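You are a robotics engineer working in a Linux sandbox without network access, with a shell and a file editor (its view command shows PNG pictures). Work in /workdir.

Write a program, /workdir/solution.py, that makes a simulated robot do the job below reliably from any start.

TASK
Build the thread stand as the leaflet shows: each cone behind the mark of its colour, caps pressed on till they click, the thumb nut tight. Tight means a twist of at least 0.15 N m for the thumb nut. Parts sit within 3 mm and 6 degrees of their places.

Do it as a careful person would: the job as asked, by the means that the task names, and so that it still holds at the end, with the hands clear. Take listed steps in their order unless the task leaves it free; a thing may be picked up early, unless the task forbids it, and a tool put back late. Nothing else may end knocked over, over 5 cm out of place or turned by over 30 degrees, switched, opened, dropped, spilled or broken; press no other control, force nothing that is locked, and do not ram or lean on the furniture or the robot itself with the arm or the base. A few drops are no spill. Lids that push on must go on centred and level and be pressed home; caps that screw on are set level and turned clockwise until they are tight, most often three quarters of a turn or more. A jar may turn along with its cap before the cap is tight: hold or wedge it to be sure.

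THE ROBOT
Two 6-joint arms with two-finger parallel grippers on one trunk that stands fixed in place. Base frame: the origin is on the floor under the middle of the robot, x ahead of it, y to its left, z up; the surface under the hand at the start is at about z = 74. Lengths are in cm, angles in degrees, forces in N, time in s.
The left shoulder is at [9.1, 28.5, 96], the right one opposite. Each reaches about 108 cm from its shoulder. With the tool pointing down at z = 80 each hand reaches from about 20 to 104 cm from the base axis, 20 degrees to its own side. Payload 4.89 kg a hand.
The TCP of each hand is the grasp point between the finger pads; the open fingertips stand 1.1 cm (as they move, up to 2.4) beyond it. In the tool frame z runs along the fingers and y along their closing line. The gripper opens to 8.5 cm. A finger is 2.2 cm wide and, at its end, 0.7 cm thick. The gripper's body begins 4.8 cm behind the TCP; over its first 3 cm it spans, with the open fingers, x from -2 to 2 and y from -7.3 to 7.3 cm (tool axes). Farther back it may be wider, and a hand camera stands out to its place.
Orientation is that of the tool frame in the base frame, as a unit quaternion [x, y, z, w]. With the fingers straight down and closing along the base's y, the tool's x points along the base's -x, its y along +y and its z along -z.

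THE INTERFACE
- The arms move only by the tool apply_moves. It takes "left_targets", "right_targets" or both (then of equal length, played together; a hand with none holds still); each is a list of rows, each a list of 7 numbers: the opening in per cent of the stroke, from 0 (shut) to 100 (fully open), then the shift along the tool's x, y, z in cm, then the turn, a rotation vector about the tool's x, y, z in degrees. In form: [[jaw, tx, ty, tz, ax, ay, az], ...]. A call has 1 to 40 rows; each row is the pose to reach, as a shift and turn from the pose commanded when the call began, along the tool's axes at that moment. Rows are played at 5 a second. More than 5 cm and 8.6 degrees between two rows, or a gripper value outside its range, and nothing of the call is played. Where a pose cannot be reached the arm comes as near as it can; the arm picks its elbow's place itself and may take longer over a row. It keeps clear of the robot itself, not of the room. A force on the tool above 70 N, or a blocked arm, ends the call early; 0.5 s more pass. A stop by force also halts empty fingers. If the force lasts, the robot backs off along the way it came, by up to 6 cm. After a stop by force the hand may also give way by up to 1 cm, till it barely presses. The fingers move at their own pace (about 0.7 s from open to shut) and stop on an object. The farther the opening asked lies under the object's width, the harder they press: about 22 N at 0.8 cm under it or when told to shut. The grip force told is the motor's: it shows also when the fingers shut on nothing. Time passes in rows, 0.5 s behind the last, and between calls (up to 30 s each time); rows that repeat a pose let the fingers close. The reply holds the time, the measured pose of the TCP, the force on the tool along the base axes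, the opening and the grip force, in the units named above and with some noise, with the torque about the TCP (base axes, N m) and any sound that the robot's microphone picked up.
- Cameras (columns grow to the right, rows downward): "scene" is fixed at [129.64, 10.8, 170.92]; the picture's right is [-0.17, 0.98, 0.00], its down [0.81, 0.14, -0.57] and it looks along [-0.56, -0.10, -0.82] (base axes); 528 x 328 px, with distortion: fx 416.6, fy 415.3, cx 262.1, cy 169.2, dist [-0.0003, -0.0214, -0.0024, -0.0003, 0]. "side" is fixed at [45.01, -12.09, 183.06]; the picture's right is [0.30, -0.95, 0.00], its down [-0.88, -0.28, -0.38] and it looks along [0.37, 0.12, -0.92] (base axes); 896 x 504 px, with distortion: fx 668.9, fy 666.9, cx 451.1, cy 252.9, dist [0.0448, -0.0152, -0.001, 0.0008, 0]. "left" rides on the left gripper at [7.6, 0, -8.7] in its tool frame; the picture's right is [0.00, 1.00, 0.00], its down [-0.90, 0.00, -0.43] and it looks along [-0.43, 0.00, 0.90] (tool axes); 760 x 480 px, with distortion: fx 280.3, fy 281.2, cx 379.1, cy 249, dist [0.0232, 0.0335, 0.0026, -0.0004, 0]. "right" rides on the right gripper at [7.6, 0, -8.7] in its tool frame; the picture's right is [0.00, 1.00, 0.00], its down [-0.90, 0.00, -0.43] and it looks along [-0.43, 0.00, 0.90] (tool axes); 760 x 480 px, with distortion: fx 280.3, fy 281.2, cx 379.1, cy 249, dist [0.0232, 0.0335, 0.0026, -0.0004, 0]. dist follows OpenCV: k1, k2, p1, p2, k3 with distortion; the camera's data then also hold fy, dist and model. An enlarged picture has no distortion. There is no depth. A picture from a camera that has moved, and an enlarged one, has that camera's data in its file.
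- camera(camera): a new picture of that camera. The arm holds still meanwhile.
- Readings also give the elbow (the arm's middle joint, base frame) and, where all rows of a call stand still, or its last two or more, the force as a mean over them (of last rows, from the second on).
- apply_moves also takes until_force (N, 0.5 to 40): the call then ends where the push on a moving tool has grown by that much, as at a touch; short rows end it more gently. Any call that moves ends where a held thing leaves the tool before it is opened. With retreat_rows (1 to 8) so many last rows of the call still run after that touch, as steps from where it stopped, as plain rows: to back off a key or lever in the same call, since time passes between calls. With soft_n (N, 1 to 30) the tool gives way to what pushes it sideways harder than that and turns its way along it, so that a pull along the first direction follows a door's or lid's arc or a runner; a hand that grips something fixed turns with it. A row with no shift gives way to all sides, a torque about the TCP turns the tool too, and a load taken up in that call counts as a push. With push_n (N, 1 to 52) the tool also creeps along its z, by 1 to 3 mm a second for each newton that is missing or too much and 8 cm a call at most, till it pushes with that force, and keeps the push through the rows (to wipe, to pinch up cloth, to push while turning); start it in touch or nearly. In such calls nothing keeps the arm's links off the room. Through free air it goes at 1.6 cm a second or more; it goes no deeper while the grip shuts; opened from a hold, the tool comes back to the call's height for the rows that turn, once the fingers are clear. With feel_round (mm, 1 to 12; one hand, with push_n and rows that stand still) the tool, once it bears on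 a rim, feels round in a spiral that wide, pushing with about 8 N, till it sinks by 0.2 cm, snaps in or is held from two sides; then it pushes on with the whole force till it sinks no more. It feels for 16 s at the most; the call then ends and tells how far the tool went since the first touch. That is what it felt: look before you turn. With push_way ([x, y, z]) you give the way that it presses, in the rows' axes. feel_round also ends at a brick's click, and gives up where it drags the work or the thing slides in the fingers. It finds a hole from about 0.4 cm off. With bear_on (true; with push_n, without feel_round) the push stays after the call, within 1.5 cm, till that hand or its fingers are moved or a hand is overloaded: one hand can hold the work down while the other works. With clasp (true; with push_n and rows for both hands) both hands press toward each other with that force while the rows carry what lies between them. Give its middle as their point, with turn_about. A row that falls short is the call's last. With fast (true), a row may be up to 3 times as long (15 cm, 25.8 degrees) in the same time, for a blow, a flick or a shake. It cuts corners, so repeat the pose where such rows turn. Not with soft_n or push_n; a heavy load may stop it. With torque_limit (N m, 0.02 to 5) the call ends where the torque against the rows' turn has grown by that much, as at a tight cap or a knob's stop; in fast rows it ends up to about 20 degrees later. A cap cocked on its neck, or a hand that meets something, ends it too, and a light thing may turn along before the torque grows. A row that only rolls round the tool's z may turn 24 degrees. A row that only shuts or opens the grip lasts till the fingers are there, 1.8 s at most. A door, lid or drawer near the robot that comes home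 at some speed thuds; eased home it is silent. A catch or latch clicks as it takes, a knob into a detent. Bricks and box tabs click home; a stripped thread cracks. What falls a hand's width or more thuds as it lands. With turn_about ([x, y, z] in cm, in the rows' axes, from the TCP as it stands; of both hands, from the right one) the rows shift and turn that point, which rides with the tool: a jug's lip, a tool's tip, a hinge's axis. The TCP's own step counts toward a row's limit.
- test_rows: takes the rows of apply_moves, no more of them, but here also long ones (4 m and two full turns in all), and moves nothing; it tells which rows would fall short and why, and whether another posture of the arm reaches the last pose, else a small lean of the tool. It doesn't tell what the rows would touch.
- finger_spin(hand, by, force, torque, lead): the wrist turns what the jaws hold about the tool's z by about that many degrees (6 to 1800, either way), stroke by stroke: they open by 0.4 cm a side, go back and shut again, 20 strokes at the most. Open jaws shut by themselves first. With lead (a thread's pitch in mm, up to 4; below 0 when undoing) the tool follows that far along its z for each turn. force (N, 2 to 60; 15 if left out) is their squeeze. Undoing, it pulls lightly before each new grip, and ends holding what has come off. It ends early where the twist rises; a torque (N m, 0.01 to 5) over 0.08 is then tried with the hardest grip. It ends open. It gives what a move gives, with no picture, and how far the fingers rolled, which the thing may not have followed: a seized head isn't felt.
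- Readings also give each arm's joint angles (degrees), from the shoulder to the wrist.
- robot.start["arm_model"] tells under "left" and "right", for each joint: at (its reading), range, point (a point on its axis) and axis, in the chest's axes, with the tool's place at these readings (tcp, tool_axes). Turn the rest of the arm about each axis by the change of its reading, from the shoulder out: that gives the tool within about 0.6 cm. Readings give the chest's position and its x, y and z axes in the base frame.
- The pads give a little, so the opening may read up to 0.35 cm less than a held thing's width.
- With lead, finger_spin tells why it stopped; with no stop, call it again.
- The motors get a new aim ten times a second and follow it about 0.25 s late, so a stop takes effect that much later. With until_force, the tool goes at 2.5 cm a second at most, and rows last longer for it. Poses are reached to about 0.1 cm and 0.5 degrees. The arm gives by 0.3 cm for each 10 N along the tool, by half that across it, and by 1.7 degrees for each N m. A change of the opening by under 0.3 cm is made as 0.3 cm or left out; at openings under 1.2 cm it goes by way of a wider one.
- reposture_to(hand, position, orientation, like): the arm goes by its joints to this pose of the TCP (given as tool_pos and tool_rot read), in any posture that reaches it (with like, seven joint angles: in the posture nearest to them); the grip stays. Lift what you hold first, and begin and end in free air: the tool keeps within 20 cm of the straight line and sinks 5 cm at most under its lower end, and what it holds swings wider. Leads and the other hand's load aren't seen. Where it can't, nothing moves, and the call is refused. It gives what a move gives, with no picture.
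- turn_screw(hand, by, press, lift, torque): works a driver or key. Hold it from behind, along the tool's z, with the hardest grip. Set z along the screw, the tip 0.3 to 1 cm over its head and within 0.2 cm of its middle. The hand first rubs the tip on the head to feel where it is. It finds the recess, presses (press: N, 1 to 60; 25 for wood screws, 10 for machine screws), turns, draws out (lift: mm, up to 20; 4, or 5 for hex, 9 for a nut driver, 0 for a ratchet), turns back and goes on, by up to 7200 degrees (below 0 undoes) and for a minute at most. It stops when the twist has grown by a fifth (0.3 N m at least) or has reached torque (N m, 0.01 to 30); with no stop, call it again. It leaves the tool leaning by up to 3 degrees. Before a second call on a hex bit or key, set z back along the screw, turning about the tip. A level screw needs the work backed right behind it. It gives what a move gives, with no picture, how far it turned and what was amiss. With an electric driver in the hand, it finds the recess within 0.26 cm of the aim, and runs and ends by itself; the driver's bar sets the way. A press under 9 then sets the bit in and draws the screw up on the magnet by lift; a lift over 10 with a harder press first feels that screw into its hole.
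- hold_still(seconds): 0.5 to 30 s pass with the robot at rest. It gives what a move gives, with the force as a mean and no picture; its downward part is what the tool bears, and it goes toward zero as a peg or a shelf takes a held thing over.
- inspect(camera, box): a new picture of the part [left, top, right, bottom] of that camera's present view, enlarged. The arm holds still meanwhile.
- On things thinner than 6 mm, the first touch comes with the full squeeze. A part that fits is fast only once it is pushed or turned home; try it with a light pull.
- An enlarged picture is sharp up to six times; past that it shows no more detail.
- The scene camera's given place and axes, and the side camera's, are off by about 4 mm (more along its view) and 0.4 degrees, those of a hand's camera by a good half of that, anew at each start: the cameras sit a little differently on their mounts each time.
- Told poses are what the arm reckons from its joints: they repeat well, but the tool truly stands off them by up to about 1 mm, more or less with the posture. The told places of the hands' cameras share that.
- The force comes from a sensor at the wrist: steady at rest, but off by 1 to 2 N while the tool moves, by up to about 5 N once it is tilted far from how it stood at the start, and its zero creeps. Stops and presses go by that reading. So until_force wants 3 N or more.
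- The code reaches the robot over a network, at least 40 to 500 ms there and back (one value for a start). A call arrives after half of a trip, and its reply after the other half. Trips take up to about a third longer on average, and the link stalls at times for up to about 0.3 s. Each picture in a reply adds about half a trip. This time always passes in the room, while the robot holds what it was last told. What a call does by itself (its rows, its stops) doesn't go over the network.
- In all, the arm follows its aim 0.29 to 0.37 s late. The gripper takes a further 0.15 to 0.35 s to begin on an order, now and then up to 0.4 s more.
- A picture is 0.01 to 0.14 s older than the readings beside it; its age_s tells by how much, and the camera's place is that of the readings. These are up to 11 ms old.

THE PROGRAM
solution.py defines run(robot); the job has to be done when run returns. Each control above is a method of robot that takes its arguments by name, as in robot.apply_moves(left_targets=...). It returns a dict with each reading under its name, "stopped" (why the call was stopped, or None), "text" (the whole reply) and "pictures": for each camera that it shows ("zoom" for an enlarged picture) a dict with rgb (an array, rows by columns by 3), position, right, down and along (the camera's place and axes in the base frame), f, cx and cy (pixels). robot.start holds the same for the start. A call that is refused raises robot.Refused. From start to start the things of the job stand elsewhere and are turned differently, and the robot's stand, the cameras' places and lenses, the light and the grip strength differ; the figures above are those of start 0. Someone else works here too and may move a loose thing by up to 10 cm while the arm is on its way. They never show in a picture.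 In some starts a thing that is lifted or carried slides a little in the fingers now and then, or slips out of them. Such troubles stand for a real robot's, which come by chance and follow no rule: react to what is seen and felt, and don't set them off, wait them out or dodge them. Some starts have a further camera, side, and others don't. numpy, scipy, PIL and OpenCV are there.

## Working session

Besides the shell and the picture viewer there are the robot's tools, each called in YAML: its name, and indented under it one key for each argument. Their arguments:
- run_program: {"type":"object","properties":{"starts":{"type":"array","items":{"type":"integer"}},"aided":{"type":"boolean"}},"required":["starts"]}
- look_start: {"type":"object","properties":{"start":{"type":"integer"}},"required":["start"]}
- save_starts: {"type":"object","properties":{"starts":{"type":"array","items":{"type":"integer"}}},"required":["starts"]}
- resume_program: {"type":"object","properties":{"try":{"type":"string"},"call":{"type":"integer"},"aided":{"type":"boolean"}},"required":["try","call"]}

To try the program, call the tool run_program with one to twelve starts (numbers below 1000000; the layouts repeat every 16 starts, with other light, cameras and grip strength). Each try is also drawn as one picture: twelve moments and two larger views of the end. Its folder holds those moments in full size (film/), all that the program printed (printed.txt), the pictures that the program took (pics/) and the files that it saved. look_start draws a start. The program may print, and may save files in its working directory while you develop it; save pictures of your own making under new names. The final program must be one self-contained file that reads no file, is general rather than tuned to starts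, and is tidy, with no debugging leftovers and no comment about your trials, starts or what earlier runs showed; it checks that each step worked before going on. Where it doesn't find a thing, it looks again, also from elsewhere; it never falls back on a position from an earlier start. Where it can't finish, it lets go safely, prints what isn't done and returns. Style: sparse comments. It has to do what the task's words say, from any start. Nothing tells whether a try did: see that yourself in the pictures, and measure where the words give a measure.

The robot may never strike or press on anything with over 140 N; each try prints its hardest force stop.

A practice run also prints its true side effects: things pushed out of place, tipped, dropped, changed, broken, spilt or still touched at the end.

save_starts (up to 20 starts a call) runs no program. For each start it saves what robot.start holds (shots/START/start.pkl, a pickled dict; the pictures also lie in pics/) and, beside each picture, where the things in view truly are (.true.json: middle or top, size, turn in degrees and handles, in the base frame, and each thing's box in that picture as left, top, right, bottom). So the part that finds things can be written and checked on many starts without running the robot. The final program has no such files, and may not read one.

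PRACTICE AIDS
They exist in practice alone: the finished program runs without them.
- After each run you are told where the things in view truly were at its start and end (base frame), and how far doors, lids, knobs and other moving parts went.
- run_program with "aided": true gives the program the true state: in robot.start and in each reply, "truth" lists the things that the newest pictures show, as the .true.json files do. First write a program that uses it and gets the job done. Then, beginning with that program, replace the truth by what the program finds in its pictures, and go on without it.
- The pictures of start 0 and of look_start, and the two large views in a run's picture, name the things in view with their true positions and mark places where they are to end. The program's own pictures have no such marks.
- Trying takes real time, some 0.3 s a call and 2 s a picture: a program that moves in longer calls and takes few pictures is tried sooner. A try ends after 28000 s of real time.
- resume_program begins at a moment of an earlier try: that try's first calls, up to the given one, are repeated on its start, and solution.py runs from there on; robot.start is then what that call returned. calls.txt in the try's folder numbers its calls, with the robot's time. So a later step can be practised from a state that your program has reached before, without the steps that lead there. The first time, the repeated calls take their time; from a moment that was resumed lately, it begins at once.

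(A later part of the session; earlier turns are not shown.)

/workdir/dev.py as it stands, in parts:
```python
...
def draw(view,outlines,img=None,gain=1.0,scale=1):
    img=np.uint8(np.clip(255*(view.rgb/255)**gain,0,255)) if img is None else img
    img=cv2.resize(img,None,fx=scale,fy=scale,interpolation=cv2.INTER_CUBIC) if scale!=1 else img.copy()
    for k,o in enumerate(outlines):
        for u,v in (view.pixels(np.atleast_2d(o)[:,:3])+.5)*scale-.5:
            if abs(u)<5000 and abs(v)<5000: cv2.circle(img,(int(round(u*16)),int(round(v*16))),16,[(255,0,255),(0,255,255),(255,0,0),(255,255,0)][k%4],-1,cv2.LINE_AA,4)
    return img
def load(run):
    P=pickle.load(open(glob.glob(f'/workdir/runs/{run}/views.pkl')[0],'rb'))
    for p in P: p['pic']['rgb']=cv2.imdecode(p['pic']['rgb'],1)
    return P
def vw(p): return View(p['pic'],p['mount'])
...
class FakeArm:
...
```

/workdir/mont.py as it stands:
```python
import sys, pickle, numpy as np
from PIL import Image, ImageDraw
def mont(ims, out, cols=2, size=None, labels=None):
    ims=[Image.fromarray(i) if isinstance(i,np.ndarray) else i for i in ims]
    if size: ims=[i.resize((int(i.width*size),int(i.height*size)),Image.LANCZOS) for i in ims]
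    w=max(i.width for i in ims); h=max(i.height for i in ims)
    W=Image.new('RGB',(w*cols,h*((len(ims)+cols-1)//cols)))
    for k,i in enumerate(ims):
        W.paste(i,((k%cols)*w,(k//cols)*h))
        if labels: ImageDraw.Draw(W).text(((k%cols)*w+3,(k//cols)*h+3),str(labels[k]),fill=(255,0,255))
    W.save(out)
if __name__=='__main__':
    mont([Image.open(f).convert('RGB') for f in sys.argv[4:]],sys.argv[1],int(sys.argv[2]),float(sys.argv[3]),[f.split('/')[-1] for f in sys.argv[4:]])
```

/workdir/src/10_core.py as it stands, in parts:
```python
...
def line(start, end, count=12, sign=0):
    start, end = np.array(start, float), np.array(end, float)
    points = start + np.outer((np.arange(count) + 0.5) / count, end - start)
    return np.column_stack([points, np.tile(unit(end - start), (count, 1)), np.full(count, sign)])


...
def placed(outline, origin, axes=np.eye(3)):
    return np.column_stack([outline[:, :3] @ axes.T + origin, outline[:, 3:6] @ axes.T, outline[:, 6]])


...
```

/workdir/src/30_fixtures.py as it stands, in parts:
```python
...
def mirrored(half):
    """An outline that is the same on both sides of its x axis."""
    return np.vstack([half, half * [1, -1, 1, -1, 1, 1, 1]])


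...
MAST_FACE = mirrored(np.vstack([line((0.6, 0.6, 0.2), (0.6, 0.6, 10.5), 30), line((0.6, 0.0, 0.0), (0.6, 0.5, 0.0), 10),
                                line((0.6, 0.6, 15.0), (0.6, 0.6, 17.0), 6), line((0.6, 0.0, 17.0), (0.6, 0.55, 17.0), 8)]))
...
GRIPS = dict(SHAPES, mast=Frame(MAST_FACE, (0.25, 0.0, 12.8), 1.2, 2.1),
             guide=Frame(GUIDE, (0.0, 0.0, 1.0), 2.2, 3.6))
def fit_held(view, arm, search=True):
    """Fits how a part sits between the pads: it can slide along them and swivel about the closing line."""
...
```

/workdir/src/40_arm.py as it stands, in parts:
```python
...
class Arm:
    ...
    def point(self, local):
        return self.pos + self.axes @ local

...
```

```bash
cd /workdir && cat src/50_job.py
```

```text
# ---------------------------------------------------------------- the job

def room(points, columns):
    """How far each point is from the nearest of some upright columns (x, y, radius, top)."""
    x, y, radius, top = np.array(columns, float).T
    points = points[..., None, :]
    beside = np.hypot(points[..., 0] - x, points[..., 1] - y) - radius
    return np.hypot(np.maximum(beside, 0), np.maximum(points[..., 2] - top, 0)).min(-1)


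def gripping(spot, heading, width, lean=LEAN):
    """The pose that has the pads' lowest corner at a spot."""
    axes = attitude(heading, lean)
    return spot - axes @ corner(width, lean), axes


def raised(pose, rise):
    return pose[0] + rise * UP, pose[1]


class Bench:
    """What is known of the table, and the ways of looking at it."""

    def __init__(self, robot):
        self.robot = robot
        self.arms = self.left, self.right = Arm(robot, "left"), Arm(robot, "right")
        self.origin = self.yaw = self.colours = None
        self.loose, self.vacated = [], []
        self.stacks = [[] for _ in PIN_PLACES]
        self.mast_top = SOCKET_TOP
        self.safe_height = CLEAR
        self.lying = {}

    def on_stand(self, x, y, z):
        return at(self.origin + yawed(self.yaw) @ [x, y, 0.0], z)

    def fixed_columns(self):
        columns = [(*self.on_stand(SOCKET_BEHIND, 0, 0)[:2], 1.7, SOCKET_TOP),
                   (*self.on_stand(SOCKET_BEHIND, 0, 0)[:2], 0.9, self.mast_top)]
        for y, stack in zip(PIN_PLACES, self.stacks):
            xy = self.on_stand(0, y, 0)[:2]
            columns += [(*xy, 0.3, PIN_TOP)] + [(*xy, radius, SEATS[kind] + height) for kind in stack
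                                                for radius, height in SHAPES[kind].columns]
        return columns

    def columns(self):
        return self.fixed_columns() + [(*part.origin[:2], radius, part.origin[2] + height) for part in self.loose
                                       for radius, height in SHAPES[part.kind].columns]

    def clearance(self, pose, gap, spot):
        """The room around the hand, leaving out what stands at the spot where it works."""
        balls = hand_balls(gap)
        others = [column for column in self.columns() if apart(column, spot) > 1.0]
        return np.min(room(pose[0] + balls[:, :3] @ pose[1].T, others) - balls[:, 3])

    def approach(self, arm, kind, origin):
        """The best heading to hold a round part at this place, with a mark for it; None if there is none."""
        shape, options = SHAPES[kind], []
        for heading in np.arange(-80.0, 81.0, 4.0):
            pose = gripping(origin + shape.grip_height * UP, heading, shape.width)
            above = raised(pose, self.safe_height - origin[2])
            if arm.reaches(*pose) and arm.reaches(*above):
                bearing, stretch, _ = arm.posture(*above)
                clearance = self.clearance(pose, shape.opening, origin)
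                if clearance > 0.1:
                    options.append((min(clearance, 1.2) + 0.1 * min(stretch, 5.0)
                                    - 0.01 * abs(heading - bearing - 18 * arm.outward), heading))
        return max(options, default=None)

    def rise(self, arm, height=None):
        """Lifts the hand straight up till the fingers and what they hold are above a height."""
        height = height or self.safe_height
        lowest = arm.point(corner(arm.gap, angles(arm.axes)[1]))[2]
        if arm.held:
            lowest = min(lowest, arm.point(arm.held.origin)[2])
        if lowest < height - 0.3:
            arm.move((arm.pos + (height - lowest) * UP, arm.axes), pace=2.0)

    def park(self, arm):
        home = np.array([54.0, 48.0 * arm.outward, 104.0])
        if np.linalg.norm(arm.pos - home) > 2.0:
            self.rise(arm)
            arm.move((home, attitude(35.0 * arm.outward, 15.0)))

    def call(self, arm):
        self.park(self.right if arm is self.left else self.left)
        self.rise(arm)

    def overlook(self, arm, middle, half, turn=15.0):
        """An enlarged picture of a part of the table, from well above it."""
        self.call(arm)
        arm.opening = STROKE
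        eye = at(middle, TABLE + 20.0 + 1.1 * half[0])
        for back in np.arange(0.0, 40.0, 2.0):
            axes = attitude(arm.posture(eye, attitude(0, 0))[0] + turn * arm.outward, 15.0 + back)
            pos = eye - back * at(unit((eye - arm.root)[:2]), 0) - axes @ arm.lens["position"]
            if arm.reaches(pos, axes):
                break
        arm.move((pos, axes))
        return arm.look([at(middle, FLOOR) + [x * half[0], y * half[1], 0] for x in (-1, 1) for y in (-1, 1)], 2.0)

    def in_sight(self, arm, view, part):
        """Whether the picture shows a part whole, not hidden by the fingers or the stand."""
        shape = SHAPES[part.kind]
        points = part.origin + np.vstack([ring(*row, 6)[:, :3] for row in shape.profile])
        rays = unit(points - view.eye)
        balls = hand_balls(arm.gap)[:-7]
        centres = arm.pos + balls[:, :3] @ arm.axes.T - view.eye
        misses = np.linalg.norm(np.cross(centres[:, None], rays), axis=2) - 0.6 * balls[:, 3:]
        return view.shows(points).all() and misses.min() > 0 and not self.behind_stand(view, part)

    def behind_stand(self, view, part):
        top = part.origin + SHAPES[part.kind].height * UP
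        x, y, _ = (part.origin - self.origin) @ yawed(self.yaw)
        return (room(np.linspace(top, view.eye, 60), self.fixed_columns()).min() == 0
                or (x > -4.0 and abs(y) < 15.5) or (x > 9.0 and abs(y) < 25.0))

    def notice(self, arm, view, middle, half):
        """Brings the list of loose parts up to date from a picture."""
        seen = [part for part in find_parts(view, middle[:2] - half, middle[:2] + half)
                if not self.behind_stand(view, part)]
        self.loose = seen + [part for part in self.loose
                             if not any(apart(part.origin, new.origin) < 2.0 for new in seen)
                             and not (np.all(np.abs(part.origin - middle)[:2] < np.array(half) - 0.5)
                                      and self.in_sight(arm, view, part))]

    def scan(self, arm, middle, half=(11.5, 11.5), turn=15.0):
        self.notice(arm, self.overlook(arm, middle, half, turn), middle, half)

    def locate_stand(self):
        for arm, y in ((self.right, -6.0), (self.left, 8.0), (self.right, -20.0)):
            middle = np.array([84.0, y, DECK])
            view = self.overlook(arm, middle, (14.0, 26.0))
            origin, yaw, quality = find_level(view, np.vstack([MARKS, RIM]), DECK, middle - [16, 34, 0],
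                                              middle + [24, 34, 0], np.arange(-20.0, 20.5))
            self.origin, self.yaw = origin, yaw
            self.colours = [colour_name(view.colour(self.on_stand(-3.75, y, DECK) + ring(0.3)[:, :3])) for y in PIN_PLACES]
            if quality > 0.45 and set(self.colours) == set(HUES):
                return
        raise GiveUp("the stand with its four marks was not found")

    def survey(self, turn=15.0):
        for arm in (self.right, self.left):
            self.scan(arm, self.on_stand(-9.0, 33.0 * arm.outward, FLOOR), (17.0, 19.0), turn)


class Builder(Bench):
    def choose(self, kind, colour, seat):
        """The part to fetch, the arm for it and its heading, and the arm that can set the part in its seat."""
        placers = {arm: self.approach(arm, kind, seat) for arm in self.arms}
        options = []
        for part, picker, placer in itertools.product(self.loose, self.arms, self.arms):
            if part.kind == kind and part.colour == colour and placers[placer]:
                pick = self.approach(picker, kind, part.origin)
                if pick:
                    side = picker.outward * (part.origin[1] + seat[1] - 2 * self.origin[1])
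                    options.append((pick[0] + placers[placer][0] + 0.05 * side + 10.0 * (picker is placer),
                                    part, picker, pick[1], placer))
        return max(options, key=lambda option: option[0])[1:] if options else None

    def fetch(self, kind, colour, seat):
        """Gets a part into a hand that can set it in its seat, and gives that arm."""
        looked, surveys = None, 0
        for _ in range(12):
            choice = self.choose(kind, colour, seat)
            if not choice:
                if surveys == 2:
                    break
                surveys += 1
                self.survey(15.0 + 20.0 * surveys)
                continue
            part, picker, heading, placer = choice
            if looked is None or looked[0] is not picker or apart(looked[1], part.origin) > 3.0:
                self.scan(picker, part.origin)
                looked = picker, part.origin
            elif not self.pick(picker, part, heading):
                looked = None
            elif picker is placer:
                return picker
            else:
                self.hand_over(picker, placer)
        raise Setback(f"no {kind} could be picked up")

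    def pick(self, arm, part, heading):
        shape = SHAPES[part.kind]
        pose = gripping(part.origin + shape.grip_height * UP, heading, shape.width)
        arm.opening = shape.opening
        arm.move(raised(pose, self.safe_height - part.origin[2]))
        if arm.probe(raised(pose, shape.height + 1.5 - shape.grip_height)[0] - arm.pos, 4.0):
            return False
        view = arm.look(part.origin + UP * [[0.0], [shape.height]], shape.radius + 1.5)
        seen = [new for new in find_parts(view, part.origin - 4.5, part.origin + 4.5)
                if (new.kind, new.colour) == (part.kind, part.colour) and apart(new.origin, part.origin) < 1.5]
        if not seen:
            self.loose.remove(part)
            self.scan(arm, part.origin)
            return False
        part.origin, _ = fit_part(view, part.kind, seen[0].origin, (0.2, 0.2, 0.3), (8, 5, 3, 2))
        part.origin[2] = np.clip(part.origin[2], TABLE, FLOOR)
        spot = part.origin + shape.grip_height * UP
        arm.settle(corner(shape.width), at(spot, part.origin[2] + shape.height + 1.0), pose[1], 0.08)
        if arm.probe(spot - arm.point(corner(shape.width)), 4.0):
            return False
        arm.grip(shape.width - 1.0)
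        if abs(arm.gap - shape.width) > 0.35:
            arm.grip(shape.opening)
            return False
        arm.held = arm.local(part)
        arm.held.origin[1] = 0.0
        self.loose.remove(part)
        self.vacated.append(part.origin)
        self.rise(arm)
        return True

    def release(self, arm):
        opening = GRIPS[arm.held.kind].opening
        arm.held = None
        arm.grip(opening)
        self.rise(arm)

    def upright(self, arm, heading):
        """Tool axes with this heading that make the held part stand upright."""
        axis = arm.held.axes[:, 2]
        return attitude(heading, np.degrees(np.arctan2(axis[0], -axis[2])))

    def carry(self, arm, goal, axes):
        """Takes the held part, at a safe height, till its origin is over a goal."""
        self.rise(arm)
        arm.move((at(goal, max(goal[2], self.safe_height)) - axes @ arm.held.origin, axes), pace=3.0)
        if arm.gap < GRIPS[arm.held.kind].width - 0.6:
            arm.held = None
            raise Setback("a part slipped out of the fingers")

    def set_down(self, arm, spot):
        held = arm.held
        self.carry(arm, spot, self.upright(arm, self.approach(arm, held.kind, spot)[1]))
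        arm.probe(spot - 0.6 * UP - arm.point(held.origin), 3.0)
        self.loose.append(Part(held.kind, spot, colour=held.colour))
        self.release(arm)

    def hand_over(self, arm, other):
        """Sets the held part down at a free place that the other arm reaches."""
        kind, options = arm.held.kind, []
        for spot in self.vacated:
            ways = [self.approach(a, kind, spot) for a in (arm, other)]
            if all(ways) and room(spot, self.columns()) > 4.5:
                options.append((ways[0][0] + ways[1][0], spot))
        if not options:
            raise Setback(f"there is no free place to hand over a {kind}")
        self.set_down(arm, max(options, key=lambda option: option[0])[1])

    def sight_pin(self, arm, top, heading):
        """Looks past the held part at a pin; gives the pin's top and notes how the part now sits in the hand."""
        shape = SHAPES[arm.held.kind]
        back = (shape.radius + 1.0 + 0.25 * shape.height) * yawed(heading)[:, 0]
        self.carry(arm, top - back, self.upright(arm, heading))
        middle = arm.point(arm.held.origin)
        view = arm.look(np.vstack([top + ring(1.0)[:, :3], middle + ring(shape.radius, shape.height / 2)[:, :3]]), 0.6)
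        held, found = fit_held(view, arm)
        top, pin_found = find_pin(view, top)
        note("sight", held.origin - arm.held.origin, np.degrees(np.arctan2(held.axes[0, 2], -held.axes[2, 2])), found, top, pin_found)
        arm.held = held
        return top

    def press_home(self, arm):
        """Pushes the held cap down, easing any sideways load, till it clicks."""
        rest, pushed = arm.force, np.zeros(3)
        for _ in range(12):
            load = arm.force - rest
            if "snap" in arm.heard or load[2] > 52.0:
                break
            step = at(np.clip(0.012 * load[:2], -0.1, 0.1), -0.45)
            if arm.nudge(step):
                return "snap" in arm.heard
            pushed += step
        arm.nudge(-pushed * np.clip((arm.force - rest)[2] / 15.0 / max(-pushed[2], 0.1), 0.0, 1.0))
        return "snap" in arm.heard

    def thread_on(self, kind, index):
        seat = self.on_stand(0, PIN_PLACES[index], SEATS[kind])
        arm = self.fetch(kind, self.colours[index] if kind == "cone" else None, seat)
        heading = self.approach(arm, kind, seat)[1]
        top = at(seat, PIN_TOP)
        for _ in range(4):
            top = self.sight_pin(arm, top, heading)
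            arm.settle(arm.held.origin, top + 0.6 * UP, self.upright(arm, heading))
            arm.heard = ""
            touched = arm.probe(-1.4 * UP, 9.0, 0.25)
            note("entered", touched, arm.point(arm.held.origin) - top)
            if arm.point(arm.held.origin)[2] < PIN_TOP - 0.55:
                break
        touched = arm.probe(at(top, seat[2] - 0.4) - arm.point(arm.held.origin), 5.0)
        note("seated", kind, touched, arm.point(arm.held.origin) - seat)
        if kind == "cap":
            note("click", self.press_home(arm), arm.point(arm.held.origin) - seat)
        self.release(arm)
        self.stacks[index].append(kind)
```

```bash
cd /workdir && cat src/60_top.py; cat log_tail.py build.sh x2.py x4.py x5.py ck.sh lg.sh sh.py dev.py ed.py
```

```text
class Finisher(Builder):
    def locate(self, kind, outline, level):
        """Finds the mast or the guide where it lies; gives its origin and its turn."""
        guess = self.lying.get(kind, self.on_stand(-18.0, 0.0, level))
        for shift in ((0, 0), (-5, 0), (0, 12), (0, -12), (8, 0)):
            middle = guess + at(shift, 0.0)
            arm = self.right if middle[1] < 15.0 else self.left
            view = self.overlook(arm, middle, (12.0, 21.0), 10.0)
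            origin, yaw, quality = find_level(view, outline, level, middle - [20, 28, 0], middle + [20, 28, 0],
                                              np.arange(0.0, 360.0, 2.0))
            note("locate", kind, origin, yaw, quality)
            if quality > 0.55:
                self.lying[kind] = origin + yawed(yaw) @ outline[:, :3].mean(0)
                return origin, yaw
        raise Setback(f"the {kind} was not found")

    def take(self, arm, outline, origin, yaw, spot, turn, lean, width, opening):
        """Grips a lying thing at a spot in its own frame, with the heading turned against its x axis."""
        self.call(arm)
        arm.opening = opening
        pose = gripping(origin + yawed(yaw) @ spot, yaw + turn, width, lean)
        arm.move((arm.pos, pose[1]), raised(pose, CLEAR - FLOOR))
        if arm.probe(raised(pose, 4.0)[0] - arm.pos, 4.0):
            raise Setback("something is in the way of the hand")
        view = arm.look(placed(outline, origin, yawed(yaw))[:, :3], 1.0)
        origin, yaw, found = fit_level(view, outline, origin, yaw, (0.3, 0.3, 0.1, 1.0), (10, 6, 4, 3, 2))
        note("take", origin, yaw, found)
        goal = origin + yawed(yaw) @ spot
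        arm.settle(corner(width, lean), goal + 2.0 * UP, attitude(yaw + turn, lean))
        if arm.probe(goal - arm.point(corner(width, lean)), 4.0):
            raise Setback("something is in the way of the fingers")
        arm.grip(0.0)
        note("gap", arm.gap)
        return origin, yaw

    def fit_mast(self):
        arm = self.right
        origin, yaw = self.locate("mast", MAST, FLOOR + 0.6)
        origin, yaw = self.take(arm, MAST, origin, yaw, np.array([12.8, 0.0, -0.45]), 180.0, 45.0, 1.2, 2.1)
        arm.held = arm.local(Part("mast", origin, yawed(yaw) @ np.array([[0.0, 0, 1], [0, -1, 0], [1, 0, 0]])))
        arm.move((arm.pos + 3.0 * UP, arm.axes), pace=1.0)
        arm.move((at(arm.pos, CLEAR + 13.0), arm.axes), pace=2.0)
        socket = self.on_stand(SOCKET_BEHIND, 0.0, SOCKET_TOP)
        axes = self.upright(arm, 180.0 + self.yaw)
        arm.move((self.on_stand(-12.0, 0.0, CLEAR + 1.0) - axes @ arm.held.origin, axes), pace=3.0)
        self.carry(arm, socket, axes)
        arm.move((socket + 2.5 * UP - axes @ arm.held.origin, axes), pace=2.0)
        arm.held, found = fit_held(arm.look(), arm)
        view = arm.look([socket, socket + 5.0 * UP], 1.5)
        arm.held, _ = fit_held(view, arm, search=False)
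        socket, yaw, quality = find_level(view, SOCKET, SOCKET_TOP, socket - 3.0, socket + 3.0, [self.yaw], 0.04)
        note("socket", socket, yaw, quality)
        arm.settle(arm.held.origin, socket + 0.5 * UP, self.upright(arm, 180.0 + self.yaw), 0.07)
        arm.probe(at(socket, DECK - 0.5) - arm.point(arm.held.origin), 7.0)
        note("mast in", arm.point(arm.held.origin) - socket)
        arm.held = None
        arm.grip(3.0)
        arm.move((arm.pos - 7.0 * arm.axes[:, 2], arm.axes), pace=2.0)
        self.mast_top, self.safe_height = STUD_TOP, STUD_TOP + 2.0

    def fit_guide(self):
        arm = self.right
        origin, yaw = self.locate("guide", GUIDE, FLOOR)
        origin, yaw = self.take(arm, GUIDE, origin, yaw, np.array([0.0, 0.0, 0.25]), 0.0, 32.0, 2.2, 3.6)
        arm.held = arm.local(Part("guide", origin, yawed(yaw)))
        arm.move((arm.pos + 3.0 * UP, arm.axes), pace=1.0)
        arm.look()
        self.rise(arm, CLEAR)
        axes = self.upright(arm, self.yaw)
        arm.move((self.on_stand(-18.0, 0.0, self.safe_height) - axes @ arm.held.origin, axes), pace=3.0)
        top = self.on_stand(SOCKET_BEHIND, 0.0, STUD_TOP)
        self.carry(arm, top - 2.8 * yawed(self.yaw)[:, 0], axes)
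        arm.look()
        arm.look([top, arm.point(arm.held.origin)], 2.0)
        checkpoint(self, "guide")




import pickle as _pk
_LOG=open('log.txt','w'); _PICS=[]
np.set_printoptions(precision=2,suppress=True,linewidth=200)
def note(*a):
    _LOG.write(' '.join(('%.2f'%x if isinstance(x,float) else str(x)) for x in a)+'\n'); _LOG.flush()
_read=Arm.read
def _rd(self,reply):
    _read(self,reply)
    import sys as _s
    f=_s._getframe(1); names=[]
    while f and len(names)<4:
        if f.f_code.co_name not in ('send','follow'): names.append(f.f_code.co_name)
        f=f.f_back
    extra=[l[:160] for l in reply['text'].split('\n') if not l.startswith(('left_','right_','chest','clock','left joints','right joints'))]
    extra=[('TOUCH' if 'changed by as much' in l else l) for l in extra]
    note('  .',reply['clock'],self.side[0],'<'.join(names[:3]),self.pos,np.round(angles(self.axes),1),'g',self.gap,'F',np.round(self.force,1),'T',reply[self.side+'_wrist_torque'][2],'q7',reply[self.side+'_joint angles'][6],*extra)
Arm.read=_rd
_look=Arm.look
def _lk(self,*a,**k):
    import sys as _s
    v=_look(self,*a,**k)
    who=_s._getframe(1).f_code.co_name
    note('  PIC',len(_PICS),self.side,who)
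    _PICS.append(dict(who=who,side=self.side,pos=self.pos,axes=self.axes,gap=self.gap,mount=self.mount.copy(),pic=v.picture,held=self.held and Part(self.held.kind,self.held.origin.copy(),self.held.axes.copy(),self.held.colour)))
    return v
Arm.look=_lk
_vi=View.__init__
def _v(self,picture,*a,**k):
    _vi(self,picture,*a,**k); self.picture=picture
View.__init__=_v
def dump():
    out=[]
    for p in _PICS:
        q=dict(p); q['pic']={k:(v if k!='rgb' else cv2.imencode('.jpg',v,[1,95])[1]) for k,v in p['pic'].items()}
        if q['held'] is not None and not isinstance(q['held'],(tuple,np.ndarray)): q['held']=dict(vars(q['held']))
        out.append(q)
    _pk.dump(out,open('views.pkl','wb'))
class Counted:
    def __init__(s,r,n=0): s.r=r; s.n=n; s.start=r.start; s.Refused=r.Refused
    def __getattr__(s,k):
        f=getattr(s.r,k)
        def g(**kw):
            s.n+=1; return f(**kw)
        return g
def _plain(o):
    if isinstance(o,Part): return ('__part',o.kind,o.origin,o.axes,o.colour)
    if isinstance(o,list): return [_plain(x) for x in o]
    return o
def _rich(o):
    if isinstance(o,tuple) and len(o) and isinstance(o[0],str) and o[0]=='__part': return Part(*o[1:])
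    if isinstance(o,list): return [_rich(x) for x in o]
    return o
def checkpoint(job,name):
    st={k:_plain(v) for k,v in vars(job).items() if k not in('robot','arms','left','right')}
    arms=[{k:_plain(v) for k,v in vars(a).items() if k not in('robot','reply')} for a in job.arms]
    for a in arms: a['lens']=dict(a['lens'],rgb=None)
    _pk.dump((st,arms,job.robot.n),open(f'ck_{name}.pkl','wb')); note('CHECKPOINT',name,job.robot.n)
def restore(robot,blob,cls):
    import base64
    st,arms,n=_pk.loads(base64.b64decode(blob)); robot=Counted(robot,n)
    job=cls.__new__(cls); vars(job).update({k:_rich(v) for k,v in st.items()}); job.robot=robot; job.arms=[]
    for d in arms:
        a=Arm.__new__(Arm); vars(a).update({k:_rich(v) for k,v in d.items()}); a.robot=robot; a.lens['rgb']=np.zeros((480,760,3),np.uint8); job.arms.append(a)
    job.arms=job.left,job.right=tuple(job.arms)
    return job
def guarded(f):
    def run(robot):
        import traceback
        try: f(robot)
        except Exception: print(traceback.format_exc()[-700:]); note(traceback.format_exc())
        dump()
    return run
#!/bin/bash
# usage: build.sh [dev tail files]
cd /workdir; cat src/[0-9]*.py "$@" > solution.py; python3 -m py_compile solution.py
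@guarded
def run(robot):
    job=Builder(Counted(robot))
    for a in job.arms: note('cal',a.calibrate(),a.mount*10)
    for a in job.arms: job.park(a)
    job.locate_stand(); note('stand',job.origin,job.yaw,job.colours)
    job.survey(); note(len(job.loose),[(p.kind,p.colour) for p in job.loose])
    for kind in SEATS:
        for i in (0,3,1,2):
            note('=====',kind,i); job.thread_on(kind,i)
    for a in job.arms: job.park(a)
    checkpoint(job,'caps')
@guarded
def run(robot):
    job=Finisher(Counted(robot))
    for a in job.arms: note('cal',a.calibrate(),a.mount*10)
    for a in job.arms: job.park(a)
    job.locate_stand(); note('stand',job.origin,job.yaw,job.colours)
    job.fit_mast()
    job.fit_guide()
@guarded
def run(robot):
    job=restore(robot,BLOB,Finisher); arm=job.right
    socket=job.on_stand(SOCKET_BEHIND,0,SOCKET_TOP)
    arm.held,f=fit_held(arm.look(),arm)
    v=arm.look([socket,socket+4*UP],1.5)
    arm.held,f=fit_held(v,arm,False)
    socket,yaw,f=fit_level(v,SOCKET,socket,job.yaw,(.3,.3,.02,.5),(16,10,6,4,3,2)); note('socket',socket,yaw,f)
    axes=job.upright(arm,180+job.yaw)
    for off in ([0,0],[.1,0],[-.1,0],[0,.1],[0,-.1],[.2,0],[-.2,0],[0,.2]):
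        arm.settle(arm.held.origin,socket+at(off,.5),axes)
        e0=arm.point(arm.held.origin)-socket
        t=arm.probe(-1.3*UP,7.0,.25)
        note('TRY',off,e0,t,arm.point(arm.held.origin)-socket)
        arm.move((arm.pos+1.5*UP,arm.axes),pace=.5)
    arm.held,f=fit_held(arm.look(),arm)
    arm.settle(arm.held.origin,socket+at([.2,.2],.4),axes)
    arm.probe(-1.0*UP,3.0,.25)
    arm.send([[0,0,0,0,0,0,0]]*3,push_n=8,feel_round=4,push_way=list(-UP@arm.axes))
    note('FEEL',arm.point(arm.held.origin)-socket,arm.reply['text'][-500:],list(arm.reply))
    arm.look()
#!/bin/bash
# ck.sh run name -> ck_tail.py
echo "BLOB='$(base64 -w0 /workdir/runs/$1/ck_$2.pkl)'" > /workdir/ck_tail.py; grep "CHECKPOINT $2 " /workdir/runs/$1/log.txt
#!/bin/bash
# lg.sh run [tail n]
sed 's/<run<run//; s/<run//; s/q7 \([-0-9]*\)\.[0-9]*/q\1/; s/  */ /g' /workdir/runs/$1/log.txt | tail -${2:-40} | cut -c1-${3:-170}
from dev import *
P=load(sys.argv[1]); ks=[int(k) for k in sys.argv[2].split(',')]
size=float(sys.argv[3]) if len(sys.argv)>3 else 1
mont([np.uint8(255*(P[k]['pic']['rgb']/255)**.75) for k in ks],'v/a.png',2 if size>.7 else 3,size=size,labels=[f"{k} {P[k]['who']}" for k in ks])
import pickle, json, glob, sys, time
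import numpy as np, cv2
from scipy.spatial.transform import Rotation
from mont import mont
np.set_printoptions(precision=3,suppress=True,linewidth=200)
for f in sorted(glob.glob('/workdir/src/[0-8]*.py')): exec(compile(open(f).read(),f,'exec'))
def draw(view,outlines,img=None,gain=1.0,scale=1):
    img=np.uint8(np.clip(255*(view.rgb/255)**gain,0,255)) if img is None else img
    img=cv2.resize(img,None,fx=scale,fy=scale,interpolation=cv2.INTER_CUBIC) if scale!=1 else img.copy()
    for k,o in enumerate(outlines):
        for u,v in (view.pixels(np.atleast_2d(o)[:,:3])+.5)*scale-.5:
            if abs(u)<5000 and abs(v)<5000: cv2.circle(img,(int(round(u*16)),int(round(v*16))),16,[(255,0,255),(0,255,255),(255,0,0),(255,255,0)][k%4],-1,cv2.LINE_AA,4)
    return img
def load(run):
    P=pickle.load(open(glob.glob(f'/workdir/runs/{run}/views.pkl')[0],'rb'))
    for p in P: p['pic']['rgb']=cv2.imdecode(p['pic']['rgb'],1)
    return P
def vw(p): return View(p['pic'],p['mount'])
def truth(s):
    t=json.load(open(f'/workdir/shots/{s%16}/pics/000_scene.true.json'))['things']
    for c in ('right','left','side'):
        for a in json.load(open(f'/workdir/shots/{s%16}/pics/000_{c}.true.json'))['things']:
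            if not any(a['centre']==b['centre'] for b in t): t.append(a)
    return t
def note(*a): print(*a)
class FakeArm:
    point=Arm.point; local=Arm.local
    def __init__(s,p):
        s.pos,s.axes,s.gap=p['pos'],p['axes'],p['gap']; h=p['held']
        s.held=Part(h['kind'],h['origin'],h['axes'],h['colour']) if h else None
def sub(f,a,b,n=1):
    f='/workdir/src/'+f if '/' not in f else f
    s=open(f).read(); assert a in s,(f,a); open(f,'w').write(s.replace(a,b,n))
def cut(f,a,b,new):
    f='/workdir/src/'+f if '/' not in f else f
    s=open(f).read(); i=s.index(a); j=s.index(b,i) if b else len(s); open(f,'w').write(s[:i]+new+s[j:])
```

```bash
cd /workdir && ./lg.sh 010_start0 70 200; cat runs/010_start0/printed.txt | tail; python3 sh.py 010_start0 3,4,5,6 0.9; ls runs
```

```text
 . 0.00 l __init__<__init__ [ 67.5 42.21 108.73] [179.9 -0.1] g 8.51 F [0. 0. 0.] T 0.00 q-12
 . 0.00 r __init__<__init__ [ 59.59 -14.41 111.39] [180. 0.] g 8.51 F [0. 0. 0.] T 0.00 q14
 PIC 0 left calibrate
cal True [ 0.15 2.28 -3.34 -0.17 0.28 0.34]
 PIC 1 right calibrate
cal True [ 2.63 2.1 0.65 -0.15 -0.34 -1.14]
 . 6.90 l move<park [ 53.99 48.04 103.96] [35. 15.1] g 8.51 F [-0.4 -0.3 1. ] T 0.01 q-166
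 . 11.80 r move<park [ 53.99 -48.01 103.98] [-35. 14.9] g 8.51 F [ 0.6 0.3 -0.6] T 0.01 q-166
 . 15.40 r move<overlook<locate_stand [78.97 -6.02 99.2 ] [ 0.8 15.1] g 8.51 F [-0.1 -0.7 -0.3] T 0.04 q-163
 PIC 2 right overlook
stand [88.72 -6.21 75.49] -0.65 ['yellow', 'red', 'green', 'blue']
 . 18.40 r move<overlook<locate [65.73 -6.8 96.76] [ 8.7 15.2] g 8.51 F [-0.1 0.4 -0.5] T 0.00 q-168
 PIC 3 right overlook
locate mast [65.09 2.61 75. ] 275.28 0.8008963
 . 26.40 r move<take<fit_mast [65.76 -6.78 96.76] [-155.3 33.4] g 2.07 F [-1. 0. -1.5] T 0.02 q-3
 . 30.90 r move<take<fit_mast [ 66.33 -11.09 89.24] [95.5 45. ] g 2.07 F [0.1 1.3 2.2] T -0.04 q82
 . 35.40 r probe<take<fit_mast [ 66.4 -11.04 81.04] [95.5 45. ] g 2.07 F [0. 2. 2.7] T -0.03 q83
 PIC 4 right take
take [65.17 2.63 75. ] 275.31 0.81
 . 37.20 r move<settle<take [ 66.48 -11.02 79.05] [95.5 45. ] g 2.07 F [0.4 2.2 2.2] T -0.01 q83
 . 39.30 r probe<take<fit_mast [ 66.48 -11.02 77.07] [95.5 45. ] g 2.07 F [0.3 1.1 2.8] T -0.03 q83
 . 41.20 r grip<take<fit_mast [ 66.48 -11.02 77.07] [94.9 45. ] g 1.20 F [-0.1 1.3 2.3] T -0.10 q83
gap 1.20
 . 43.00 r move<fit_mast [ 66.45 -11.04 80.01] [95. 44.9] g 1.20 F [0.2 1.6 0.9] T -0.02 q83
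 . 46.10 r move<fit_mast [ 66.42 -11.14 99.62] [95.3 44.9] g 1.20 F [-0.8 1.3 0.5] T -0.14 q83
 . 50.40 r move<fit_mast [ 74.65 -5.92 101.33] [179.1 -45. ] g 1.20 F [-1.2 -0.9 -0.7] T 0.09 q17
 . 52.90 r move<carry<fit_mast [ 92.62 -6.13 100.36] [179.3 -45. ] g 1.20 F [-0.3 -0.4 1.2] T 0.05 q13
 . 54.50 r move<fit_mast [92.62 -6.1 94.64] [179.3 -45. ] g 1.20 F [-1. -1. 0.5] T 0.11 q13
 PIC 5 right fit_mast
held mast [0. 0. 0. 0. 4. 0.] [ 0. -0.02 -0.02 -0.1 3.86 0.01] 0.75
 PIC 6 right fit_mast
held mast [0. 0. 0. 0. 0. 0.] [ 0.02 0.02 0.02 0.05 -0.11 -0.01] 0.57
socket [94.71 -6.21 78.5 ] -0.61 0.74339026
 . 57.00 r move<settle<fit_mast [92.57 -6.02 92.62] [179.2 -48.5] g 1.20 F [-0.4 -0.9 1. ] T 0.10 q12
 . 58.60 r probe<fit_mast [92.56 -6.03 92.06] [179.2 -49. ] g 1.20 F [ 0.2 -1.2 2.6] T 0.12 q12 TOUCH
mast in [ 0.08 0.01 -0.02]
 . 60.30 r grip<fit_mast [92.56 -6.03 92.08] [179.3 -48.6] g 3.04 F [-0.1 -1.5 1.9] T 0.17 q12
 . 62.20 r move<fit_mast [87.35 -6.05 96.63] [179.3 -48.6] g 3.04 F [-0.1 -1.1 0.4] T 0.14 q13
 . 63.60 r move<rise<call [87.31 -6.06 99.64] [179.3 -48.6] g 3.04 F [ 0. -0.5 0.5] T 0.05 q13
 . 69.10 r move<overlook<locate [68.32 -6.66 97.15] [-13.9 7.3] g 8.51 F [-0.1 0.1 -0.7] T 0.03 q-146
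 . 70.80 r move<overlook<locate [65.71 -6.77 96.77] [ 8.8 15.2] g 8.51 F [-0.1 -0.1 -0.4] T 0.00 q-168
 PIC 7 right overlook
locate guide [68.15 -7.16 74.41] 185.70 0.76054394
 . 74.70 r move<rise<call [65.74 -6.77 98.6 ] [ 8.8 15.2] g 8.51 F [-0.3 -0.4 -0.5] T 0.01 q-168
 . 80.20 r move<take<fit_guide [65.71 -6.82 98.6 ] [-159. 30.8] g 3.65 F [ 0.7 0.2 -1.4] T 0.00 q-1
 . 82.20 r move<take<fit_guide [68.5 -7.18 89.38] [-174.1 32.2] g 3.65 F [ 0.2 0.8 -0.7] T 0.04 q9
 . 86.70 r probe<take<fit_guide [68.49 -7.07 81.3 ] [-174.1 32.2] g 3.65 F [-0.7 0.8 -0.1] T 0.06 q9
 PIC 8 right take
take [68.2 -7.15 74.43] 185.83 0.43
 . 88.60 r move<settle<take [68.54 -7.07 79.27] [-174.1 32.2] g 3.65 F [-0.1 0. -0.6] T 0.00 q9
 . 90.50 r probe<take<fit_guide [68.54 -7.08 77.3 ] [-174.1 32.2] g 3.65 F [ 0.2 0.4 -1. ] T 0.03 q9
 . 92.30 r grip<take<fit_guide [68.55 -7.16 77.32] [-174.1 32.2] g 2.20 F [-0.2 0.4 -1.2] T 0.03 q9
gap 2.20
 . 94.20 r move<fit_guide [68.51 -7.16 80.33] [-174.1 32.2] g 2.20 F [-1.1 0.3 -2.4] T 0.01 q9
 PIC 9 right fit_guide
 . 96.70 r move<rise<fit_guide [68.53 -7.16 89.48] [-174.1 32.3] g 2.20 F [-0.5 0.1 -1.7] T -0.02 q9
 . 101.90 r move<fit_guide [70.27 -6.06 99.66] [-8.7 32.4] g 2.20 F [-0.5 -0.3 -1.6] T 0.03 q-151
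 . 103.20 r move<fit_guide [ 70.36 -6.01 100.11] [-0.8 32.4] g 2.20 F [-0.1 0.1 -0.7] T -0.01 q-159
 . 105.80 r move<carry<fit_guide [ 91.54 -6.2 100. ] [-0.9 32.2] g 2.20 F [-0.1 0.3 0.1] T -0.02 q-164
 PIC 10 right fit_guide
 PIC 11 right fit_guide
CHECKPOINT guide 46
002_start0
003_start0
004_start1
004_start13
004_start2
004_start3
004_start5
004_start8
005_start0
006_start0
007_start0
007_start2
008_start0
009_start0
010_start0
```

View /workdir/v/a.png

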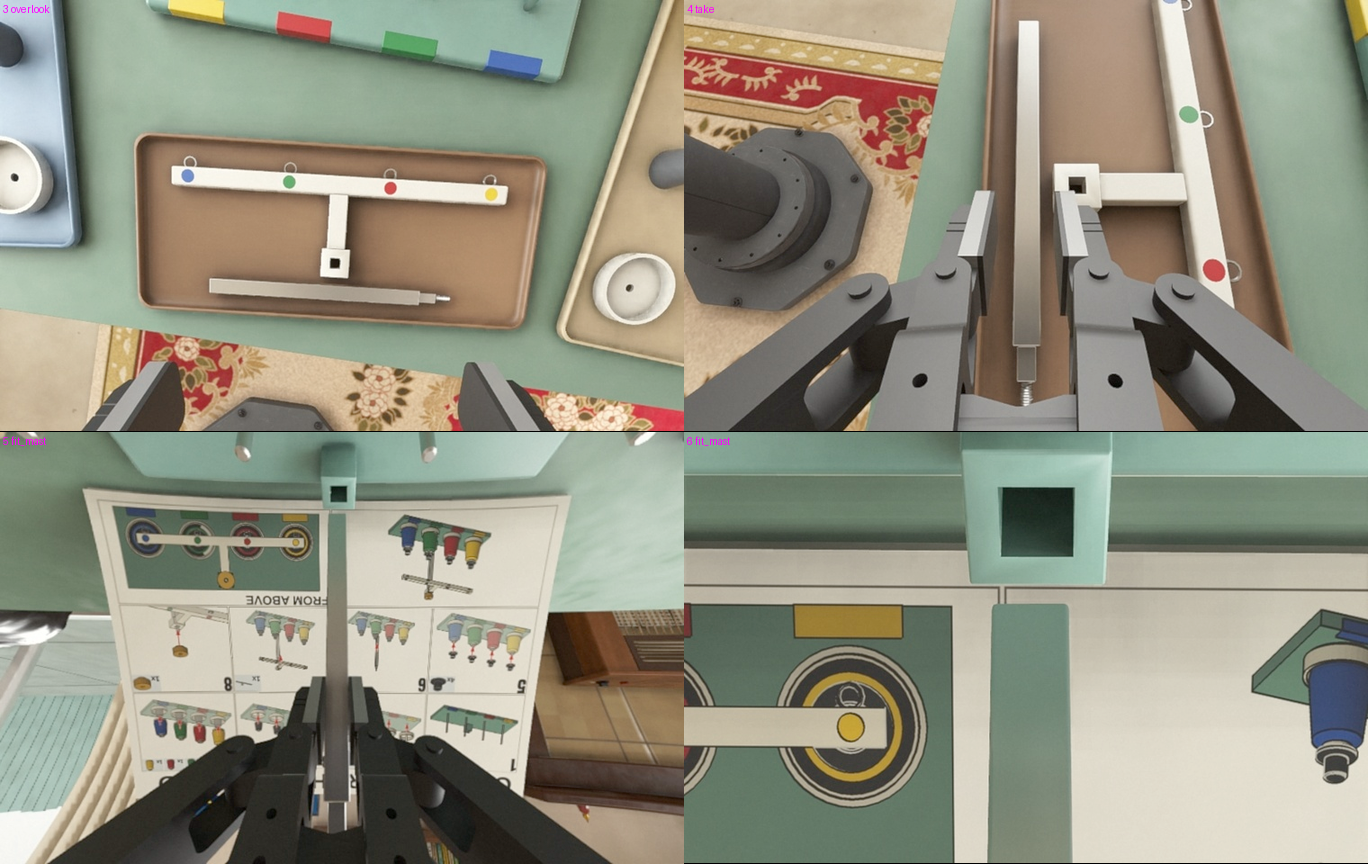

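```bash
cd /workdir && cat > t20.py <<'EOF'
from dev import *
ims=[]
for run in ('010_start0','009_start0','008_start0'):
    P=load(run)
    print(run,[(k,p['who']) for k,p in enumerate(P)])
P=load('010_start0')
p=P[5]; v=vw(p); a=FakeArm(p)
o0=placed(MAST_FACE,a.point(a.held.origin),a.axes@a.held.axes)
h,f=fit_held(v,a)
o1=placed(MAST_FACE,a.point(h.origin),a.axes@h.axes)
im=draw(v,[o0,o1],gain=.75,scale=3)
print(im.shape)
cv2.imwrite('v/a.png',np.hstack([im[100:800,900:1400],im[740:1440,900:1400]])[:,:,::-1])
EOF
python3 t20.py
```

```text
010_start0 [(0, 'calibrate'), (1, 'calibrate'), (2, 'overlook'), (3, 'overlook'), (4, 'take'), (5, 'fit_mast'), (6, 'fit_mast'), (7, 'overlook'), (8, 'take'), (9, 'fit_guide'), (10, 'fit_guide'), (11, 'fit_guide')]
009_start0 [(0, 'run'), (1, 'run'), (2, 'run'), (3, 'run')]
008_start0 [(0, 'calibrate'), (1, 'calibrate'), (2, 'overlook'), (3, 'overlook'), (4, 'take'), (5, 'fit_mast'), (6, 'fit_mast'), (7, 'fit_mast'), (8, 'fit_mast'), (9, 'fit_mast')]
held mast [0. 0. 0. 0. 4. 0.] [ 0.001 -0.015 -0.019 -0.096  3.863  0.007] 0.7870370370370371
(1440, 2280, 3)
```

View /workdir/v/a.png

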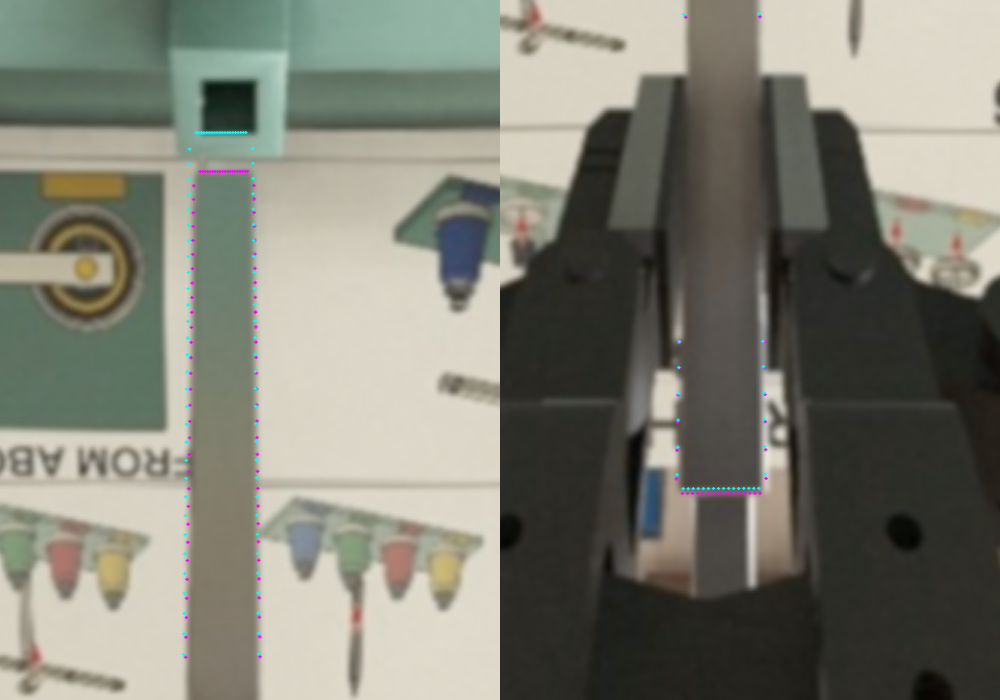

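```bash
cd /workdir && cat > t21.py <<'EOF'
from dev import *
def face(n):
    return mirrored(np.vstack([line((0.6, 0.6, 1.3), (0.6, 0.6, 10.5), 24), line((0.6, 0.6, 0.05), (0.6, 0.6, 1.3), n), line((0.6, 0.0, 0.0), (0.6, 0.5, 0.0), 10),
                                line((0.6, 0.6, 15.0), (0.6, 0.6, 17.0), 8), line((0.6, 0.0, 17.0), (0.6, 0.55, 17.0), 8)]))
for n in (4,16,30):
  GRIPS['mast'].edges=face(n); print(n)
  for run,ks in (('010_start0',[5]),('009_start0',[0,2,3]),('008_start0',[5,6,7,8,9])):
    P=load(run)
    for k in ks:
        p=P[k]
        if p['held'] is None or p['pic']['f']>300: continue
        print(run,k,end=' ')
        fit_held(vw(p),FakeArm(p))
EOF
python3 t21.py
```

```text
4
010_start0 5 held mast [0. 0. 0. 0. 4. 0.] [ 0.001  0.015 -0.006  0.1    3.914 -0.005] 0.6944444444444444
009_start0 0 held mast [ 0.  -0.1 -0.1  0.  -0.5  0. ] [ 0.    -0.09  -0.078  0.124 -0.355  0.   ] 0.8888888888888888
009_start0 2 held mast [ 0.  -0.1  0.   0.   0.   0. ] [-0.    -0.077  0.103 -0.125  0.206 -0.001] 0.7962962962962963
009_start0 3 held mast [ 0.   0.1  1.   0.  -7.5  0. ] [ 0.     0.115  1.014  0.013 -7.562 -0.002] 0.7314814814814815
008_start0 5 held mast [0. 0. 0. 0. 0. 0.] [-0.     0.002  0.035  0.024  0.326 -0.001] 0.9259259259259259
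008_start0 7 held mast [ 0.  -0.1 -0.1  0.  -0.5  0. ] [ 0.001 -0.109 -0.083  0.039 -0.392  0.003] 0.8796296296296297
16
010_start0 5 held mast [ 0.   0.  -0.1  0.  -0.5  0. ] [-0.    -0.013 -0.056 -0.005 -0.359  0.003] 0.8712121212121212
009_start0 0 held mast [ 0.  -0.1 -0.1  0.  -0.5  0. ] [ 0.    -0.09  -0.079  0.121 -0.361  0.   ] 0.9015151515151515
009_start0 2 held mast [ 0.  -0.1  0.   0.   3.   0. ] [-0.001 -0.075  0.128  0.066  3.328 -0.005] 0.696969696969697
009_start0 3 held mast [ 0.   0.1  1.   0.  -7.5  0. ] [ 0.     0.116  1.004 -0.008 -7.598 -0.003] 0.6893939393939394
008_start0 5 held mast [0. 0. 0. 0. 0. 0.] [-0.     0.002  0.035  0.034  0.327 -0.001] 0.9318181818181818
008_start0 7 held mast [ 0.  -0.1 -0.1  0.  -0.5  0. ] [ 0.001 -0.108 -0.083  0.034 -0.398  0.004] 0.8939393939393939
30
010_start0 5 held mast [ 0.   0.  -0.1  0.  -0.5  0. ] [-0.    -0.014 -0.057 -0.005 -0.366  0.003] 0.88125
009_start0 0 held mast [ 0.  -0.1 -0.1  0.  -0.5  0. ] [-0.    -0.091 -0.08   0.117 -0.371  0.001] 0.9125
009_start0 2 held mast [ 0.  -0.1  0.   0.   3.   0. ] [ 0.001 -0.073  0.03   0.041  2.952 -0.004] 0.7125
009_start0 3 held mast [ 0.   0.1  1.   0.  -7.5  0. ] [ 0.001  0.114  1.004 -0.051 -7.597 -0.006] 0.65
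008_start0 5 held mast [0. 0. 0. 0. 0. 0.] [-0.     0.002  0.035  0.037  0.329 -0.001] 0.94375
008_start0 7 held mast [ 0.  -0.1 -0.1  0.  -0.5  0. ] [ 0.    -0.107 -0.084  0.024 -0.407  0.004] 0.9
```

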